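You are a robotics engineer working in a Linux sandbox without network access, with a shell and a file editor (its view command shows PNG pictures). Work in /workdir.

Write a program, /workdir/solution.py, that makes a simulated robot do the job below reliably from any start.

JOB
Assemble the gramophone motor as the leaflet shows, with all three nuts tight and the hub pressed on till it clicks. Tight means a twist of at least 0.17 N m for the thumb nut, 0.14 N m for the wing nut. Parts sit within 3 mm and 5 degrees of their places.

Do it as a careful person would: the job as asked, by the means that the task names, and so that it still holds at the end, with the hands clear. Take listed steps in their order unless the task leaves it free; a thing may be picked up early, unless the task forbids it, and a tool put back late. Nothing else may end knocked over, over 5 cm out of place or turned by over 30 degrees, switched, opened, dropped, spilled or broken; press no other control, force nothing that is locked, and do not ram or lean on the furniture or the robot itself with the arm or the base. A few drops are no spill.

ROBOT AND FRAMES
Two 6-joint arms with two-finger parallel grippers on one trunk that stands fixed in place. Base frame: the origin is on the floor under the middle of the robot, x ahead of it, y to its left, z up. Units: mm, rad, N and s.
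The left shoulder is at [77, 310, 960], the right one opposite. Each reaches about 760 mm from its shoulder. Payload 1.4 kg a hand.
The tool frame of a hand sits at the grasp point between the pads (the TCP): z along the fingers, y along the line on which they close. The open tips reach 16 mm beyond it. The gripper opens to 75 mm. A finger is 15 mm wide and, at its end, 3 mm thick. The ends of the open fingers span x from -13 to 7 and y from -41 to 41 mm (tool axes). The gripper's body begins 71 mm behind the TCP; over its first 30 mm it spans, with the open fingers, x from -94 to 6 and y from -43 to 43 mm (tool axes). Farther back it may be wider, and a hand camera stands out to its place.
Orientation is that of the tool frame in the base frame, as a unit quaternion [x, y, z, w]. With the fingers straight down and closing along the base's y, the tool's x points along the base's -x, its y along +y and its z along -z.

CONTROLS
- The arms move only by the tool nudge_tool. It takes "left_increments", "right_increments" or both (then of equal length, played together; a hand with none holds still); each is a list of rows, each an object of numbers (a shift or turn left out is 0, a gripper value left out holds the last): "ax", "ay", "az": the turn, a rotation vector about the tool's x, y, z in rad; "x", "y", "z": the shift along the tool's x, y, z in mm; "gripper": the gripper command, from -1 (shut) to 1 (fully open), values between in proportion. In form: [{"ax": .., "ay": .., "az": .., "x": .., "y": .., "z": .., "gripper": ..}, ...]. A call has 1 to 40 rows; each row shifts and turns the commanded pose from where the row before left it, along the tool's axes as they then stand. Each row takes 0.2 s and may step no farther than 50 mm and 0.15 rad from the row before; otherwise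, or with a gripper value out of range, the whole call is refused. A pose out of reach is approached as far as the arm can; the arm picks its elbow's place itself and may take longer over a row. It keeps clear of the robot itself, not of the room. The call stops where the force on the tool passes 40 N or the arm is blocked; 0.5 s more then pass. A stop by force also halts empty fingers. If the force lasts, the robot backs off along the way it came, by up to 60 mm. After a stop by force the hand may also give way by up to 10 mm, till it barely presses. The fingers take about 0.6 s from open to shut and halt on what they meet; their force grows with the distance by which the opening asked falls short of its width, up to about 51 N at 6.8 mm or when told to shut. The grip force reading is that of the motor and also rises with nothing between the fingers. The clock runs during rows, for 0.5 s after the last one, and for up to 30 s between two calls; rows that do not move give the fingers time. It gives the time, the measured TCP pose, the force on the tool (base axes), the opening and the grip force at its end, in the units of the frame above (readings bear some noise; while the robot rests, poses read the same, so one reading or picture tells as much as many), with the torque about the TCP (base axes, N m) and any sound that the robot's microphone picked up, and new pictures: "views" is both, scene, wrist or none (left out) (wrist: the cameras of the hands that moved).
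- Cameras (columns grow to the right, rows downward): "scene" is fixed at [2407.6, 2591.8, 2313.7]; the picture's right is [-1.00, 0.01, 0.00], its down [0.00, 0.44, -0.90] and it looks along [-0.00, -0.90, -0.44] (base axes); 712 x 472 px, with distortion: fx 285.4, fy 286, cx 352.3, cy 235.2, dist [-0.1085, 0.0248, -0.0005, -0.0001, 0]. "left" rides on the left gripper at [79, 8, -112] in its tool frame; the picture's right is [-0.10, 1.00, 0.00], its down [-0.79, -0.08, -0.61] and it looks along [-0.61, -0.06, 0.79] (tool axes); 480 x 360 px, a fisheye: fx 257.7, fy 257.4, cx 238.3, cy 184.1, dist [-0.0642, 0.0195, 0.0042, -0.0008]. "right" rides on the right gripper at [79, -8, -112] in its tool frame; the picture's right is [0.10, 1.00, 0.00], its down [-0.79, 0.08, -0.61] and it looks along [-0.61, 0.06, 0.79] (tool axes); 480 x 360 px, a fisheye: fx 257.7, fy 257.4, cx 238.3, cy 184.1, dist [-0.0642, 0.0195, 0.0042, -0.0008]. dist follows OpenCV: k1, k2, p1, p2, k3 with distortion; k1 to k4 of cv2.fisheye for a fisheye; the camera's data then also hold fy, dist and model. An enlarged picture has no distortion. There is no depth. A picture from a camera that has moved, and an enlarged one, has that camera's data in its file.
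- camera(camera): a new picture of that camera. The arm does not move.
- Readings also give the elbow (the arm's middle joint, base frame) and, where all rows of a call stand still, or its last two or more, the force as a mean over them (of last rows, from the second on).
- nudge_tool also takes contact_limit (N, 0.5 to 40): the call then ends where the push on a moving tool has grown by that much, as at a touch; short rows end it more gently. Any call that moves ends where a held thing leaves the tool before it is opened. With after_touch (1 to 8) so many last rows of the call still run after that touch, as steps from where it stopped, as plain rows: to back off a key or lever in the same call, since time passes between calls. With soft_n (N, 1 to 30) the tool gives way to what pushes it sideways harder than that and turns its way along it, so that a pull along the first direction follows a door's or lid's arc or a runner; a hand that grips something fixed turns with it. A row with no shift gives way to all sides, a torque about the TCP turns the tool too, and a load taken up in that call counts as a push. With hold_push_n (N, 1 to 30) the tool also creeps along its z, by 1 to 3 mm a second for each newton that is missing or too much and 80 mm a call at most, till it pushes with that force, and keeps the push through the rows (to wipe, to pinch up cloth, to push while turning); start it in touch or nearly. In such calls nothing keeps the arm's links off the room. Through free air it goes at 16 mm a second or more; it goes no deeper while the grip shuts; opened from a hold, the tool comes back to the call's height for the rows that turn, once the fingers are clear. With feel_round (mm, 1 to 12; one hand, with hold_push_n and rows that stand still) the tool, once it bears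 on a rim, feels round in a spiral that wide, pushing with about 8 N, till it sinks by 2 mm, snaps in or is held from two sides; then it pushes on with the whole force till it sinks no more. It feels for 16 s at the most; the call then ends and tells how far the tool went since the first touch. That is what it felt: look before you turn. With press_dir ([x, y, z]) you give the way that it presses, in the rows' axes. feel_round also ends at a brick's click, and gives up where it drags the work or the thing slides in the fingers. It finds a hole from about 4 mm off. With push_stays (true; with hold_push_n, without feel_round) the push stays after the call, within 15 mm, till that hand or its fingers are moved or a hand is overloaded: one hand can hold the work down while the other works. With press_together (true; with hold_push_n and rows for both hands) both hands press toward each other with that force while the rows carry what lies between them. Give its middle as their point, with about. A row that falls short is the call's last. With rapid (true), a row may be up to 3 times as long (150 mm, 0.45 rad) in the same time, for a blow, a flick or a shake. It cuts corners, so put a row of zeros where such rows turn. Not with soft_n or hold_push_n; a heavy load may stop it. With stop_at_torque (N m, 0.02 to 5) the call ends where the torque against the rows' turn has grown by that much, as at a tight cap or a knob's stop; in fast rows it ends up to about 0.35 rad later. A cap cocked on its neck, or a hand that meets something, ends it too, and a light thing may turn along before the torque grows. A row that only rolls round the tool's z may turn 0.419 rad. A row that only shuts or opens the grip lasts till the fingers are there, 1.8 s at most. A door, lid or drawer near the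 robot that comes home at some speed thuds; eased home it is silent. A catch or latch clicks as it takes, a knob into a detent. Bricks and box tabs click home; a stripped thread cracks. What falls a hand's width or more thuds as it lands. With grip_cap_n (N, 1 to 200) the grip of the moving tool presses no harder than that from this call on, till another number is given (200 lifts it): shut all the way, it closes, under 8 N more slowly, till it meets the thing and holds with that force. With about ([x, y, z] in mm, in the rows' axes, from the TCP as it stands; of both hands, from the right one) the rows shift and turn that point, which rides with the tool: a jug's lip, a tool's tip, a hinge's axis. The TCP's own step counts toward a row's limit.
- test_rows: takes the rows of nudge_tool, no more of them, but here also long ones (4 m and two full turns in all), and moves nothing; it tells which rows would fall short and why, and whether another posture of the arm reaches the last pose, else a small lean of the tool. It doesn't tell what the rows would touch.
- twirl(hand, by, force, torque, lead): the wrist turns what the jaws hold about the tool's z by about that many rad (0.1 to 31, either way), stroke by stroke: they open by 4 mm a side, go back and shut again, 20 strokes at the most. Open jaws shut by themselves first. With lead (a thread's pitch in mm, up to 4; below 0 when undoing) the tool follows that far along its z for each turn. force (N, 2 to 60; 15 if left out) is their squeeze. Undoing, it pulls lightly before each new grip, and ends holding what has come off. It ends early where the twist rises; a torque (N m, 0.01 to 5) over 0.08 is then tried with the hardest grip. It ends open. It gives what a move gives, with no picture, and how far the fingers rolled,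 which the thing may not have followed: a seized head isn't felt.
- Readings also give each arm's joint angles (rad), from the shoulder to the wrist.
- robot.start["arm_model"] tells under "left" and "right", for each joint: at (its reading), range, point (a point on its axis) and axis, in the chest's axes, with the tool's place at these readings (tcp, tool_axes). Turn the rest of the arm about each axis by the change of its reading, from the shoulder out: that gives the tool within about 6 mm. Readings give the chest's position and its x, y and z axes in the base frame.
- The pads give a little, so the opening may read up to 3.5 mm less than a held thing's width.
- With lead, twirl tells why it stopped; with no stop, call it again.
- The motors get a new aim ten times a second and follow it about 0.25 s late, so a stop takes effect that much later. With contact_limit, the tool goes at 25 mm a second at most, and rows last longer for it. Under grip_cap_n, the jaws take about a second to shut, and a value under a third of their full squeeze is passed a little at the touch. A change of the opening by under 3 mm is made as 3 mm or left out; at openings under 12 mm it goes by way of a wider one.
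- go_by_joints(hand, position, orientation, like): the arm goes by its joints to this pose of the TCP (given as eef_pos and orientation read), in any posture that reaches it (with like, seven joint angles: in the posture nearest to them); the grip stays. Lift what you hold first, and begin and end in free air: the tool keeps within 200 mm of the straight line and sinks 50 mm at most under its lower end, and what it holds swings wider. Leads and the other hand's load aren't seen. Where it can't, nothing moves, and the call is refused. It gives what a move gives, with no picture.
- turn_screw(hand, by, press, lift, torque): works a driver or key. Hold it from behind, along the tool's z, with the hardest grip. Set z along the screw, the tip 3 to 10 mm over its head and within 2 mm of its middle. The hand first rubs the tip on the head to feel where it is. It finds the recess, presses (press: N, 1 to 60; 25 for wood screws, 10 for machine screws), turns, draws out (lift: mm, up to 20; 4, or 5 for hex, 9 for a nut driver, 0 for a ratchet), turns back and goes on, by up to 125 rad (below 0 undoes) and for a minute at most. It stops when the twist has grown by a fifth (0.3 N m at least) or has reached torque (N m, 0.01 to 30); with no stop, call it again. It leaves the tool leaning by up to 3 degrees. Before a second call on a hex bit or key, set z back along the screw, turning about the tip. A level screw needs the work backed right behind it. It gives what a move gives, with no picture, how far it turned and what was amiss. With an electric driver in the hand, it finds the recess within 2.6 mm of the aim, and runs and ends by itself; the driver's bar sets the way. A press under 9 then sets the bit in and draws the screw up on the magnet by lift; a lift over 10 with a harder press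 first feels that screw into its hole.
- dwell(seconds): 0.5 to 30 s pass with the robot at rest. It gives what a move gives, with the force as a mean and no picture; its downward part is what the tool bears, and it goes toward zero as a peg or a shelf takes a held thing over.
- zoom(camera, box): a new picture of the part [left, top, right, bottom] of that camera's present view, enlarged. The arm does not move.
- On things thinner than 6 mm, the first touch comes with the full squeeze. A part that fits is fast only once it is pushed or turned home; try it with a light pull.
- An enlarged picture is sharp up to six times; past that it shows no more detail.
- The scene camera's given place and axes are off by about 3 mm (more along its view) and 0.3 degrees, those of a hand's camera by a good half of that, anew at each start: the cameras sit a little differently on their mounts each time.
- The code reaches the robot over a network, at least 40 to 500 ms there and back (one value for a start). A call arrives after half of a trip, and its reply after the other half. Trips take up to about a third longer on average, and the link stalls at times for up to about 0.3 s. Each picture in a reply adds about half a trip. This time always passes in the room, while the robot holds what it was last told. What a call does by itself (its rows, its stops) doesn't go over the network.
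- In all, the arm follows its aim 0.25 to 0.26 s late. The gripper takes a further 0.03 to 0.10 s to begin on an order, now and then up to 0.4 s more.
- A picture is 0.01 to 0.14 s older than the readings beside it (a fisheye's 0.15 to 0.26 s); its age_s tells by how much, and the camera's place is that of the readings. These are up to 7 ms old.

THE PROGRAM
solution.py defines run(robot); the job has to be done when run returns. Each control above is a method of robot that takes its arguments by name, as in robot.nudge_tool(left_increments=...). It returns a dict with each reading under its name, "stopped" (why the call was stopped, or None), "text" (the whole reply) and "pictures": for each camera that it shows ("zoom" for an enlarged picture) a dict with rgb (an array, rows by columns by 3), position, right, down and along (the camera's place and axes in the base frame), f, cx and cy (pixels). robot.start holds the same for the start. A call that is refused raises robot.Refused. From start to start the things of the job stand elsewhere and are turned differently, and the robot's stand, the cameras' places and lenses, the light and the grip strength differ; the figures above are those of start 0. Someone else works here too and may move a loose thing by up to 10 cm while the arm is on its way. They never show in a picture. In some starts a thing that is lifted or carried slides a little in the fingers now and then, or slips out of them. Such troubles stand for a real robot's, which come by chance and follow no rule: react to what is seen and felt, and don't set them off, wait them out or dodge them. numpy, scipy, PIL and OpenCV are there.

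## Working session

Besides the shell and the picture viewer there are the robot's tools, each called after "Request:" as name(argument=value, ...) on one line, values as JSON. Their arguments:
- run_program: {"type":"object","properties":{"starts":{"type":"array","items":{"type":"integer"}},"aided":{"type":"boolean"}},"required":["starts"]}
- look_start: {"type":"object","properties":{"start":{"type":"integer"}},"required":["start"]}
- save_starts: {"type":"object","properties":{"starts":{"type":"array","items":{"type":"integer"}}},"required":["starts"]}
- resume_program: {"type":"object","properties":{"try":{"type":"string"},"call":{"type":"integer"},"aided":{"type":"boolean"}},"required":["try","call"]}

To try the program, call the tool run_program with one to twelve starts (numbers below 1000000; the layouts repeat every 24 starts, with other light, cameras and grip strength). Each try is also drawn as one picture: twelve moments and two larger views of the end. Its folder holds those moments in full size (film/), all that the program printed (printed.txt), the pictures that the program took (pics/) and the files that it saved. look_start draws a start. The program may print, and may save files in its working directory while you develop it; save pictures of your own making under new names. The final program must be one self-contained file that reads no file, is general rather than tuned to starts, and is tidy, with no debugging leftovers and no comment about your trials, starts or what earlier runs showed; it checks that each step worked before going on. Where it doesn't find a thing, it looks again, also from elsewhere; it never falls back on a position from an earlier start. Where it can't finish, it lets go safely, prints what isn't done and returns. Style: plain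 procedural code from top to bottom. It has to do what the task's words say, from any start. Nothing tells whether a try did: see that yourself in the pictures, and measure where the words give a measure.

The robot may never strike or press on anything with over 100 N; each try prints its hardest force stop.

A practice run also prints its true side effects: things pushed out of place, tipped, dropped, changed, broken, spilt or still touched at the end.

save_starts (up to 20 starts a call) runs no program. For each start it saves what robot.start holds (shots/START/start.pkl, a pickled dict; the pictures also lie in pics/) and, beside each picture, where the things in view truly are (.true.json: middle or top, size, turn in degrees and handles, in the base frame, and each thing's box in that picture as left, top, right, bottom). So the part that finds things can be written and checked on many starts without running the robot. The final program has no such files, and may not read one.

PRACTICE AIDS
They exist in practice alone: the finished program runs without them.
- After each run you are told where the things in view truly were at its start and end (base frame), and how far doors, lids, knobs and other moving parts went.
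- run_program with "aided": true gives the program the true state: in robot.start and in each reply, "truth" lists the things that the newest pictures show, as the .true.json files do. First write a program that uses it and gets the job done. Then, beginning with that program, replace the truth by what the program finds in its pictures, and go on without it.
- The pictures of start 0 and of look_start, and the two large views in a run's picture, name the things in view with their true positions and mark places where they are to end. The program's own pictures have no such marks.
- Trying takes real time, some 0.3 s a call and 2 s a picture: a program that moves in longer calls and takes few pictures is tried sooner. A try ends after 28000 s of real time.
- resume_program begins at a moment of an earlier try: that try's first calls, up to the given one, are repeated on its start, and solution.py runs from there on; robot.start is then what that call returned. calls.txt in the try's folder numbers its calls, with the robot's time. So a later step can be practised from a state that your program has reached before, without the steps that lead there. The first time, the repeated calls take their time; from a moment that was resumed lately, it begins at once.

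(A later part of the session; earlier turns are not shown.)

```bash
cd /workdir && cat src/50_survey.py src/55_finding.py src/60_grips.py
```

```text
# ---------------------------------------------------------------- getting to know the bench

def assembly():
    """The bed with what has been built on it."""
    return joined([(thing.solid, thing.pose) for thing in job.things.values() if thing.fixed])


def best_fit(views, m, poses, spread, **options):
    return max((fit(views, m, T, spread, **options) for T in poses), key=lambda result: result.score)


def fit_fingers(hand):
    """Finds how the camera sits on the hand, from where it sees the open fingers."""
    view = in_tool_frame(look(hand, apply(tool_pose(hand), (0, 0, -4)), 135))
    view.blockers = []
    outlines, eye = make_finger_outlines(gap_of(hand)), view.camera[:3, 3]
    result = fit([view], outlines, sweep(view, outlines, [np.eye(4)], 7, 0.5)[0], (2, 2, 2, 0.003, 0.003, 0.003),
                 pivot=eye, search=1.5, prior=np.eye(4))
    if result.score > 0.5:
        job.mounts[hand] = inv(result.pose) @ job.mounts[hand]
    return result.score > 0.5


def sight_bed(hand, doubt):
    """Looks at the bed from where the hand is; doubt is how many mm it may seem to be off."""
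    bed, middle = assembly(), np.array([0.0, 0.0, 30.0])
    view = look(hand, middle, 270 + doubt)
    eye, turn = view.camera[:3, 3], doubt / 400
    guesses = [twist(np.r_[unit(middle - eye) * depth, 0, 0, yaw], middle)
               for depth in np.linspace(-1, 1, 3) * doubt / 3 for yaw in np.linspace(-turn, turn, 5)]
    result = best_fit([view], bed, sweep(view, bed, guesses, doubt + 3, 1.2)[:3], (20, 20, 20, 0.1, 0.1, 0.1),
                      pivot=middle, search=2.5)
    result = fit([view], bed, result.pose, (20, 20, 20, 0.1, 0.1, 0.1), pivot=middle, search=1.5)
    if result.score > 0.45:
        note_sight(view, result, rounds=3)
    return result.score > 0.45


def find_bed(hand):
    """Looks over the bench from one place after another till the bed is seen."""
    bed, side = assembly(), HANDS[hand]
    for x, y, yaw in ((380, 90, -0.3), (360, -10, -0.5), (380, 220, 0), (300, 90, 0), (420, 130, -1.2)):
        glide(hand, [job.bases[hand] @ pose(downward(yaw * side, 0.15), (x, y * side, 990))], gap=FULL_GAP)
        view = wide_look(hand)
        ahead = view.tool[:3, 3] * [1, 1, 0] + [60, 0, 0]
        guesses = [pose(p=ahead + [0, across, height]) @ spin(yaw)
                   for across in (-130, 0, 130) for height in (-20, 0, 20) for yaw in np.arange(-16, 17, 4) * DEG]
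        found = [sweep(view, bed, guesses[i:i + 27], 130, 2.0)[:3] for i in (0, 27, 54)]
        result = best_fit([view], bed, sum(found, []), (20, 20, 20, 0.08, 0.08, 0.08), search=5)
        if result.score > 0.35:
            before = list(job.sights), job.errors
            note_sight(view, result, rounds=4)
            if sight_bed(hand, 12) and fit_fingers(hand):
                return
            job.sights, job.errors = before
            update_estimate(0)
    raise Stuck('the motor bed was not found')


def viewpoint(hand, target, yaw, lean, distance):
    """The pose from which the camera sees the target, distance mm away and just short of the fingertips."""
    R = downward(yaw, lean)
    mount = mount_of(hand)
    return pose(R, target - R @ (mount[:3, 3] + distance * unit([0, 0, 45] - mount[:3, 3])))


def look_from(hand, goal):
    """Takes the empty hand to a pose, or to one as near as it reaches that is well over all things."""
    room = clearance(relief(standing_things(), 15), apply(drawn_in(hand, goal), hand_points(FULL_GAP)))
    travel(hand, shift(0, 0, max(0, 20 - room)) @ goal, gap=FULL_GAP)


def look_over(hand, x, y, turn=0.0, distance=290):
    """Takes the camera to where it sees the bench around a point, as steeply as the arm reaches."""
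    point = np.array([x, y, BOARD_TOP])
    goals = [viewpoint(hand, point, bearing(hand, point) + turn, lean, distance) for lean in np.arange(-15, 46, 5) * DEG]
    look_from(hand, next((goal for goal in goals if room_in_joints(joints_for(hand, goal)) > 0.03), goals[-1]))


def bearing(hand, point):
    x, y, _ = point - apply(job.bases[hand], shoulder(hand))
    return np.arctan2(y, x)


def calibrate(hand):
    """Looks at the bed with the wrist turned many ways, to learn the arm's errors."""
    for other in HANDS:
        if other != hand:
            park(other)
    find_bed(hand)
    middle, side, seen = np.array([0.0, 0.0, 30.0]), HANDS[hand], 0
    for turn, lean, distance, doubt in ((50, 20, 330, 40), (90, 10, 320, 30), (45, 45, 300, 20), (0, 0, 310, 15),
                                        (-10, 40, 280, 12), (-55, 25, 290, 12), (-90, 15, 300, 12)):
        look_from(hand, viewpoint(hand, middle, bearing(hand, middle) + turn * side * DEG, lean * DEG, distance))
        seen += sight_bed(hand, doubt)
    if seen < 4:
        raise Stuck(f'the {hand} camera does not show the bed well enough')



# ---------------------------------------------------------------- finding things

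BENCH = (-182.0, 330.0, -480.0, 480.0)
LOOKOUTS = [(65, -260), (-110, -230), (-110, -30), (140, 80), (170, 280), (10, 270), (-110, 220), (-110, 30),
            (-90, -370), (-90, 370), (140, -90), (200, -330), (90, 400)]


def floor_under(points, margin=0.0):
    """The level of the board, taken as wider by the margin, or of the table."""
    x, y = points[..., 0], points[..., 1]
    on_board = (x > BOARD[0] - margin) & (x < BOARD[1] + margin) & (y > BOARD[2] - margin) & (y < BOARD[3] + margin)
    return np.where(on_board, BOARD_TOP, TABLE_TOP)


def find_stand(name):
    """Finds the leaflet, the peg board or the bridge's rest, with the parts that are on it."""
    stand = job.things[name]
    group = joined([(stand.solid, np.eye(4))] + [(job.things[part].solid, T) for part, T in stand.load.items()])
    x, y, level = stand.region
    guesses = [shift(x + dx, y + dy, level) @ spin(yaw) for dx in (-70, 0, 70) for dy in (-70, 0, 70)
               for yaw in np.arange(-15, 16, 3) * DEG]
    for turn, dx, dy in ((0, 0, 0), (0.5, -40, 0), (-0.5, 0, 60), (0, -60, -60)):
        look_over(stand.hand, stand.lookout[0] + dx, stand.lookout[1] + dy, turn, stand.lookout[2])
        view = wide_look(stand.hand)
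        spread, blockers = (20, 20, 3, 0.01, 0.01, 0.1), [(assembly(), np.eye(4))]
        found = [grounded_at(view, T, level) for T in sweep(view, group, guesses, 50, 2.5, blockers)[:6]]
        result = best_fit([view], group, found, spread, search=6, blockers=blockers)
        result = fit([view], group, grounded_at(view, result.pose, level), spread, search=3, blockers=blockers)
        if result.score > 0.4:
            stand.pose = grounded_at(view, result.pose, level)
            for part, T in stand.load.items():
                job.things[part].pose = stand.pose @ T
            return
    raise Stuck(f'the {name} was not found')


def grounded_at(view, T, level):
    """The upright pose on a level that looks most like T."""
    return pose(p=on_level(view, project(view, T[:3, 3]), level)) @ spin(heading(T))


def odd_spots(view):
    """Places on the bench that show edges of more than one direction and are not a known thing's."""
    step = 2.0
    grid = np.stack(np.meshgrid(np.arange(*BENCH[:2], step), np.arange(*BENCH[2:], step), BOARD_TOP, indexing='ij'), -1)[:, :, 0]
    pixels = project(view, grid).astype(np.float32)
    free = (np.linalg.norm(grid - view.camera[:3, 3], axis=2) < 430) & (cv2.remap(view.keep, pixels, None, cv2.INTER_NEAREST) > 0)
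    free[free] = in_sight(view, grid[free], [(swollen(m, 3), T) for m, T in standing_things(['board'])])
    free = cv2.erode(free.astype(np.uint8), np.ones((5, 5)))
    plan = cv2.remap(np.log(view.smooth + 30), pixels, None, cv2.INTER_LINEAR)
    gx, gy = (cv2.Sobel(plan, -1, dx, 1 - dx, scale=0.125) * free[..., None] for dx in (1, 0))
    xx, xy, yy = (cv2.GaussianBlur(product.sum(2), (0, 0), 4) for product in (gx * gx, gx * gy, gy * gy))
    odd = np.sqrt(np.maximum((xx + yy) / 2 - np.hypot((xx - yy) / 2, xy), 0))
    peaks = (odd == cv2.dilate(odd, np.ones((13, 13)))) & (odd > 0.07)
    return grid[peaks][np.argsort(-odd[peaks])]


def way_to_floor(m, T, ray, margin):
    """How far the solid can move along the ray till it meets the floor."""
    steps = np.arange(-60, 60, 0.5)
    points = apply(T, np.vstack([corners_of(m), m.edges[::4, POINT]])) + steps[:, None, None] * ray
    free = (points[..., 2] - floor_under(points, margin)).min(1) > 0
    return steps[max(0, np.argmin(np.r_[free, False]) - 1)]


def board_edge(point):
    """How far the board's nearest edge is, and its outward direction."""
    gaps = abs(np.array(BOARD) - point[[0, 0, 1, 1]])
    return gaps.min(), np.array([(-1.0, 0, 0), (1, 0, 0), (0, -1, 0), (0, 1, 0)])[gaps.argmin()]


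def nearest_like(thing, A, B):
    """Of the poses in which a part looks as at A, the one that is turned least from B."""
    if is_round(thing):
        return pose(turn_onto(B[:3, 2], A[:3, 2]) @ B[:3, :3], A[:3, 3])
    return max(same_poses(A, thing.turns), key=lambda T: np.trace(T[:3, :3].T @ B[:3, :3]))


def alike(thing, A, B, distance, angle):
    step = untwist(nearest_like(thing, A, B) @ inv(B), middle_of(thing.solid, B))
    return np.linalg.norm(step[:3]) < distance and np.linalg.norm(step[3:]) < angle


def candidates(view, name, middle, reach):
    """Poses in which the part's outline suits the picture: on its foot, on its top, tipped over the
    board's edge, and any way."""
    thing, blockers = job.things[name], blockers_of(name)
    m, ray = thing.solid, unit(middle - view.camera[:3, 3])

    def swept(turns, **options):
        poses = [pose(R, middle - middle_of(m, pose(R))) for R in turns]
        return sweep(view, m, poses, reach, min(size_of(m) / 55, 2), blockers, **options)

    def add(poses, count):
        fresh = (T for T in poses if not any(alike(thing, T, other, 5, 0.25) for other in found))
        for _, T in zip(range(count), fresh):
            found.append(T)

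    found, (gap, outward) = [], board_edge(middle)
    for side in (ON_FOOT, ON_TOP):
        flat = turn_onto(side, -UP)
        add(swept([rot(angle * UP) @ flat for angle in np.arange(1 if is_round(thing) else 48) * np.pi / 24]), 1)
        if is_round(thing) and gap < size_of(m) / 3 + reach:
            add(swept([rot(tilt * np.cross(UP, outward)) @ flat for tilt in np.arange(10, 70, 4) * DEG]), 2)
    if is_round(thing):
        sides = spokes(np.arange(0.1, np.pi, 0.17))[:, [1, 2, 0]]
    else:
        levels = (np.arange(120) + 0.5) / 60 - 1
        sides = spokes(np.arange(120) * 2.4) * np.sqrt(1 - levels ** 2)[:, None] + np.outer(levels, UP)
    add(swept([turn_onto(side, -ray) for side in sides], rolls=np.arange(30) * np.pi / 15), 3 if is_round(thing) else 5)
    return found


def rested(view, name, T):
    """Fits of a part near the pose T that bear on the floor. The merit counts how likely it lies so."""
    thing, blockers = job.things[name], blockers_of(name)
    m, middle, axis = thing.solid, middle_of(thing.solid, T), T[:3, 2]
    ray, results = unit(middle - view.camera[:3, 3]), []
    over_edge = floor_under(middle, -3) < BOARD_TOP and board_edge(middle)[0] < size_of(m) / 3 + 6
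    ways = [(T, (0.15, 0.15, 0.2), -0.05 if over_edge else -0.2)]
    if abs(axis[2]) > 0.85:
        ways.append((turned(T, turn_onto(axis, axis * UP), middle), (0.01, 0.01, 0.2), 0))
    elif abs(axis[2]) < 0.35:
        ways.append((turned(T, turn_onto(axis, axis * [1, 1, 0]), middle), (0.05, 0.01, 0.2), -0.02))
    for start, turns, bonus in ways:
        result = fit([view], m, start, (8, 8, 8, *turns), search=1.5, blockers=blockers,
                     axes=rot(np.arctan2(axis[1], axis[0]) * UP))
        step = np.clip(0, *(way_to_floor(m, result.pose, ray, margin) for margin in (4, -4)))
        result.pose, result.name = pose(p=step * ray) @ result.pose, name
        result.merit = result.score + bonus - 0.04 * (axis[2] < -0.5) - (step / 60) ** 2
        results.append(result)
    return results


def recognise(view, names, spot):
    """The best fit of any of the named parts that lies on the floor at the spot, or None.
    A fit counts for less where it leaves edges close around it unexplained."""
    eye, results = view.camera[:3, 3], []
    longest = max(job.things[name].longest for name in names)
    view, pixels = without_lines(view, max(42, longest + 12) / pixel_size(view, spot))
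    marks = on_level(view, pixels, TABLE_TOP - 5)
    marks = marks[in_sight(view, marks, [(swollen(m, 4), T) for m, T in standing_things(['board', *names])])]
    for name in names:
        m = job.things[name].solid
        middle = on_level(view, project(view, spot), floor_under(spot) + min(size_of(m) / 6, 15))
        for T in candidates(view, name, middle, 14 + size_of(m) / 3):
            rough = fit([view], m, T, (10, 10, 6, 0.3, 0.3, 0.3), search=min(size_of(m) / 25, 4), blockers=blockers_of(name))
            for result in rested(view, name, rough.pose) if rough.score > 0.2 else []:
                back = inv(result.pose)
                inner, outer = (hidden(swollen(m, by), apply(back, eye), apply(back, marks)) for by in (3.5, 14))
                result.merit -= 0.6 * (outer & ~inner).sum() / (outer.sum() + 20)
                results.append(result)
    return max(results, key=lambda result: result.merit, default=None)


def identify(hand, names, spot, least_merit=0.27):
    """Looks closely at a spot. If one of the named parts lies there, notes its pose and gives its name."""
    view = look(hand, spot, max(size_of(job.things[name].solid) for name in names) + 45)
    result = recognise(view, names, spot)
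    if result is None or result.merit < least_merit:
        return None
    middle = middle_of(job.things[result.name].solid, result.pose)
    if any(touches(m, apply(inv(T), [middle]), 3) for m, T in standing_things(['board', *names])):
        return None
    job.things[result.name].pose = result.pose
    return result.name


def nearer_hand(x, y):
    return min(HANDS, key=lambda hand: np.hypot(*apply(job.bases[hand], shoulder(hand))[:2] - (x, y)))


def search(names, lookouts):
    """Looks for loose parts from one lookout after another, and then from other sides."""
    missing = list(names)
    for turn, distance in ((0, 290), (0.7, 250), (-0.7, 250)):
        for x, y in lookouts:
            hand = nearer_hand(x, y)
            look_over(hand, x, y, turn, distance)
            view = wide_look(hand)
            for spot in odd_spots(view)[:12]:
                if in_sight(view, spot[None], [(swollen(m, 10), T) for m, T in standing_things(['board'])])[0]:
                    found = identify(hand, missing, spot)
                    missing = [name for name in missing if name != found]
                if not missing:
                    return
    raise Stuck('not found: ' + ', '.join(missing))


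def stand_of(name):
    return next((stand for stand in job.stands if name in job.things[stand].load), None)


def find_again(name, point):
    """Finds a part that is missed, beginning around the point where it was last known to be."""
    thing, stand = job.things[name], stand_of(name)
    if stand is not None:
        before = job.things[stand].pose
        find_stand(stand)
        if np.linalg.norm(untwist(inv(before) @ job.things[stand].pose) * [1, 1, 1, 0, 0, 100]) > 12:
            return
        del job.things[stand].load[name]
    thing.pose = None
    around = [point[:2] + way for way in ((0, 0), (-70, 0), (0, 80), (0, -80))]
    search([name], around + sorted(LOOKOUTS, key=lambda place: np.linalg.norm(place - point[:2])))


def survey():
    """Learns the arms' errors and where everything lies."""
    for hand in HANDS:
        calibrate(hand)
        for name in job.stands:
            if job.things[name].hand == hand:
                find_stand(name)
    search([name for name in job.parts if job.things[name].pose is None], LOOKOUTS)
    del job.things['unexplored']
    left, right = job.things['left thumb nut'], job.things['right thumb nut']
    left.pose, right.pose = sorted([left.pose, right.pose], key=lambda T: -T[1, 3])

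# ---------------------------------------------------------------- the parts, and how they can be held

ANY_TURN = np.arange(24) * np.pi / 12
LEAN_STEP, LEAN_STEPS = 5 * DEG, 72
ON_FOOT, ON_TOP, ON_FLANK = (0, 0, -1), (0, 0, 1), (1, 0, 0)


def part(m, weight, seat, rise, grips, rests=(ON_FOOT,), turns=ANY_TURN, thread=0.0, tight=0.0):
    """seat is where it belongs and rise how far above that it meets its post. A grip is (centre,
    facing, width, how far the tips reach past the centre). rests are the sides that it may be set
    down on, and turns are those that leave it the same. A nut slides down till thread mm over its
    seat, and is tightened to tight N m."""
    longest = np.ptp(corners_of(m), axis=0)[2 if len(turns) > 1 else 1:].max()
    return SimpleNamespace(solid=m, pose=None, fixed=False, weight=weight, seat=seat, rise=rise,
                           grips=grips, rests=rests, turns=turns, thread=thread, tight=tight, longest=longest)


def is_round(thing):
    return len(thing.turns) > 2


def round_grip(level, width, bite):
    return [((0, 0, level), 0, width, bite)]


def flat_grip(centre, facing, width, bite):
    return [(centre, facing, width, bite), (centre, facing + np.pi, width, bite)]


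def make_parts():
    """The parts in the leaflet's order."""
    pillar, nut, rolling = round_grip(46, 16, 14), round_grip(9, 23.4, 6), (ON_FOOT, ON_FLANK)
    return {
        'barrel': part(make_barrel(), 3.6, shift(0, ARBOR, WASHER_TOP), 87, round_grip(24, 58, 8)),
        'spindle': part(make_spindle(), 0.5, shift(0, BUSH, PLATE_TOP), 20, round_grip(74, 6.9, 14), rests=()),
        'second wheel': part(make_second_wheel(), 1.4, shift(0, WHEEL_POST, WASHER_TOP), 67, round_grip(50, 17.7, 6)),
        'governor': part(make_governor(), 0.75, shift(0, GOVERNOR_POST, WASHER_TOP), 67, round_grip(54, 32, 9), rests=()),
        'brake': part(make_brake(), 0.5, shift(BRAKE_X, np.mean(BRAKE_PINS), PLATE_TOP), 9,
                      flat_grip((0.5, 0, 46), 0, 13.6, 12), turns=[0]),
        'left pillar': part(make_pillar(), 0.75, shift(0, STUD, PLATE_TOP), 87, pillar),
        'right pillar': part(make_pillar(), 0.75, shift(0, -STUD, PLATE_TOP), 87, pillar),
        'bridge': part(make_bridge(), 2.0, shift(0, 0, BRIDGE_LEVEL), 28,
                       flat_grip((0, 0, 4), np.pi / 2, 40, 7), turns=[0]),
        'left thumb nut': part(make_thumb_nut(), 0.3, shift(0, STUD, BRIDGE_TOP), 17, nut, rolling, thread=6, tight=0.3),
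        'right thumb nut': part(make_thumb_nut(), 0.3, shift(0, -STUD, BRIDGE_TOP), 17, nut, rolling, thread=6, tight=0.3),
        'pawl': part(make_pawl(), 0.1, shift(*PAWL_PIN, BRIDGE_TOP) @ spin(167 * DEG), 11,
                     flat_grip((1, 0, 6), 0, 10.9, 4) + flat_grip((7.5, 0, 5), np.pi / 2, 26, 4),
                     (ON_FOOT, (0.15, -1, 0), (0.13, 1, 0)), turns=[0]),
        'ratchet': part(make_ratchet(), 0.4, shift(0, ARBOR, BRIDGE_TOP), 19, round_grip(5, 37.5, 4), rolling),
        'wing nut': part(make_wing_nut(), 0.2, shift(0, ARBOR, BRIDGE_TOP + 8), 11,
                         flat_grip((0, 0, 14), 0, 41.8, 7), rolling, turns=[0, np.pi], thread=6, tight=0.25),
        'hub': part(make_hub(), 0.8, shift(0, BUSH, 94), 12, round_grip(17, 48, 7), rolling),
    }


def make_stands():
    """What else stands on the bench: in which region, which hand looks for it from where, and what is on it."""
    def stand(m, region, hand, lookout, load):
        return SimpleNamespace(solid=m, pose=None, fixed=False, region=region, hand=hand, lookout=lookout, load=load)

    pegs = {'spindle': (40, -75), 'second wheel': (40, 75), 'governor': (40, -5), 'brake': (-35, -65),
            'left pillar': (-40, 60), 'right pillar': (-40, 0)}
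    return {'bridge rest': stand(make_bridge_rest(), (0, 270, BOARD_TOP), 'left', (10, 270, 290), {'bridge': shift(0, 0, 10)}),
            'leaflet': stand(make_leaflet(), (220, 0, TABLE_TOP), 'left', (400, 60, 450), {}),
            'peg board': stand(make_peg_board(), (50, -270, BOARD_TOP), 'right', (65, -260, 290),
                               {name: shift(x, y, 8) for name, (x, y) in pegs.items()})}


def grip_pose(grip, lean, bite):
    """The tool's pose in the part's frame; lean counts in steps."""
    return pose(downward(grip[1], lean * LEAN_STEP), grip[0]) @ shift(0, 0, bite - TIP)


def touches(m, points, margin):
    x, y, radius, z0, z1 = m.rods.T
    inside = ((np.hypot(points[:, :1] - x, points[:, 1:2] - y) < radius + margin)
              & (points[:, 2:] > z0 - margin) & (points[:, 2:] < z1 + margin)).any()
    return inside or any(((points @ planes[:, :3].T + planes[:, 3]) < margin).all(1).any() for planes in m.hulls)


@lru_cache(maxsize=None)
def own_grips(name):
    """The (grip, lean) in which the hand keeps clear of the part itself, with the tool's pose."""
    thing = job.things[name]
    every = [(number, lean, grip_pose(grip, lean, grip[3])) for number, grip in enumerate(thing.grips)
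             for lean in range(LEAN_STEPS)]
    return [(number, lean, G) for number, lean, G in every
            if not touches(thing.solid, apply(G, hand_points(thing.grips[number][2] + 3)), 0.5)]


def reliefs(name):
    """The relief of all but one part: with a narrow margin, and with a comfortable one."""
    return [relief(standing_things([name]), margin) for margin in (2, 7)]


def headroom(T, points, heights):
    """How high the hand is over the things; only its tips may come close."""
    return clearance(heights, apply(T, points) - np.outer(np.clip((TIP - 4 - points[:, 2]) / 4, 0, 4), UP))


def strain(hand, T, rise, weight):
    """How awkward it is for the arm to carry a weight up and down from a pose; infinite if it cannot."""
    low = joints_for(hand, T)
    if room_in_joints(low) < 0.03:
        return np.inf
    high = joints_for(hand, shift(0, 0, rise) @ T)
    room = min(room_in_joints(low), room_in_joints(high), JOINT_HIGH[3] - high[3] - 0.02 * weight)
    if room < 0.03:
        return np.inf
    return 0.08 / room + 0.15 * low[5] ** 2 + 0.5 * (low[4] - np.pi / 2) ** 2


def ways_to_hold(name, poses, rise, slack, maps):
    """For each (hand, grip, lean), the easiest way to hold the part at one of the poses, with the
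    fingers slack mm wider than it."""
    thing, ways = job.things[name], {}
    for number, lean, G in own_grips(name):
        grip = thing.grips[number]
        points = hand_points(grip[2] + slack)
        for T in poses:
            tip_slope, slant, steepness = -T[2] @ G[:, :3]
            if steepness < np.cos(62 * DEG) or abs(slant) > 0.6:
                continue
            lift = max(0, 0.5 - headroom(T @ G, points, maps[0]))
            if lift > grip[3] * steepness + 6 * abs(tip_slope) - 2.5:
                continue
            tool = shift(0, 0, lift) @ T @ G
            crowded = np.clip(-headroom(tool, points, maps[1]) / 4, 0, 1)
            for hand in HANDS:
                cost = strain(hand, tool, rise, thing.weight) + 4 * (1 - steepness) + 0.15 * lift + crowded + number // 2
                key = hand, number, lean
                if cost < (ways[key].cost if key in ways else np.inf) and not near_trunk(hand, apply(tool, points)):
                    ways[key] = SimpleNamespace(cost=cost, pose=T, up=tool[2, :3], lift=lift, rest=None)
    return ways


def best_move(name, picks, puts):
    """The cheapest grip that suits both ends, or None."""
    shared = [key for key in picks if key in puts]
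    if not shared:
        return None
    hand, number, lean = key = min(shared, key=lambda key: picks[key].cost + puts[key].cost)
    pick, put, grip = picks[key], puts[key], job.things[name].grips[number]
    away = pick.lift * pick.up + max(0, put.lift - pick.lift * pick.up @ put.up) * put.up
    return SimpleNamespace(hand=hand, cost=pick.cost + put.cost, start=pick.pose, goal=put.pose, rest=put.rest,
                           grip=grip_pose(grip, lean, grip[3]) @ pose(p=away), centre=grip[0],
                           width=grip[2], bite=grip[3])


def same_poses(T, turns):
    return [T @ spin(turn) for turn in turns]


def seat_poses(thing):
    return same_poses(thing.seat, ANY_TURN if len(thing.turns) > 1 else [0])


def lowered(m, T, level):
    """The pose, moved up or down till the solid stands on that level."""
    return shift(0, 0, level - apply(T, corners_of(m))[:, 2].min()) @ T


def free_spots(radius, heights):
    """Roomy places on the board: one before each arm and one between them."""
    room = cv2.distanceTransform((abs(heights - BOARD_TOP) < 1).astype(np.uint8), cv2.DIST_L2, 5) * CELL - radius
    places = np.indices(CELLS).transpose(1, 2, 0) * CELL + CORNER
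    spots = []
    for y in (0, 260, -260):
        worth = np.minimum(room, 45) - 0.25 * np.linalg.norm(places - apply(job.bases['left'], (370, y, 750))[:2], axis=2)
        spots.append(places[np.unravel_index(np.where(room > 6, worth, -np.inf).argmax(), CELLS)])
    return spots


def staging_poses(name, heights):
    """Poses in which the part could be set down on the way, to be gripped anew."""
    thing = job.things[name]
    sides = [unit(side) for side in thing.rests]
    present = -thing.pose[2, :3]
    if min([angle_between(side, present) for side in sides] + [np.pi]) > 60 * DEG:
        sides.append(present)
    poses = []
    for x, y in free_spots(size_of(thing.solid) / 3, heights):
        for side in sides:
            T = pose(turn_onto(side, -UP))
            T = lowered(thing.solid, pose(p=-middle_of(thing.solid, T)) @ T, BOARD_TOP)
            headings = [0] if is_round(thing) and abs(side[2]) > 0.99 else ANY_TURN[::2]
            poses += [shift(x, y, 0) @ spin(angle) @ T for angle in headings]
    return poses


def with_set_downs(name, puts, stops):
    """Adds to the ways of putting the part those that set it down at a stop from which it can go on.
    It may be set down a little aslant, as it then tips onto the side that is meant."""
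    thing, more = job.things[name], dict(puts)
    for ways in stops:
        onward = best_move(name, ways, puts)
        for (hand, number, lean), way in ways.items() if onward else ():
            grip = thing.grips[number]
            for slant in range(-3, 4):
                key, cost = (hand, number, (lean + slant) % LEAN_STEPS), way.cost + onward.cost + 2 + 0.7 * abs(slant)
                if key not in more or cost < more[key].cost:
                    T = way.pose @ grip_pose(grip, lean, TIP) @ inv(grip_pose(grip, lean + slant, TIP))
                    more[key] = SimpleNamespace(cost=cost, pose=T, up=way.up, lift=way.lift, rest=way.pose)
    return more


def plan_move(name):
    """The next move that brings the part nearer to its seat: straight there, or to a stop on the way."""
    thing, maps = job.things[name], reliefs(name)
    picks = ways_to_hold(name, same_poses(thing.pose, thing.turns), 45, 12, maps)
    puts = ways_to_hold(name, seat_poses(thing), thing.rise + 14, 8, maps)
    move = best_move(name, picks, puts)
    if move is None or move.cost > 5:
        stops = [ways_to_hold(name, same_poses(T, thing.turns), 45, 12, maps) for T in staging_poses(name, maps[0])]
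        for _ in range(4):
            puts = with_set_downs(name, puts, stops)
        move = best_move(name, picks, puts)
    return move
```

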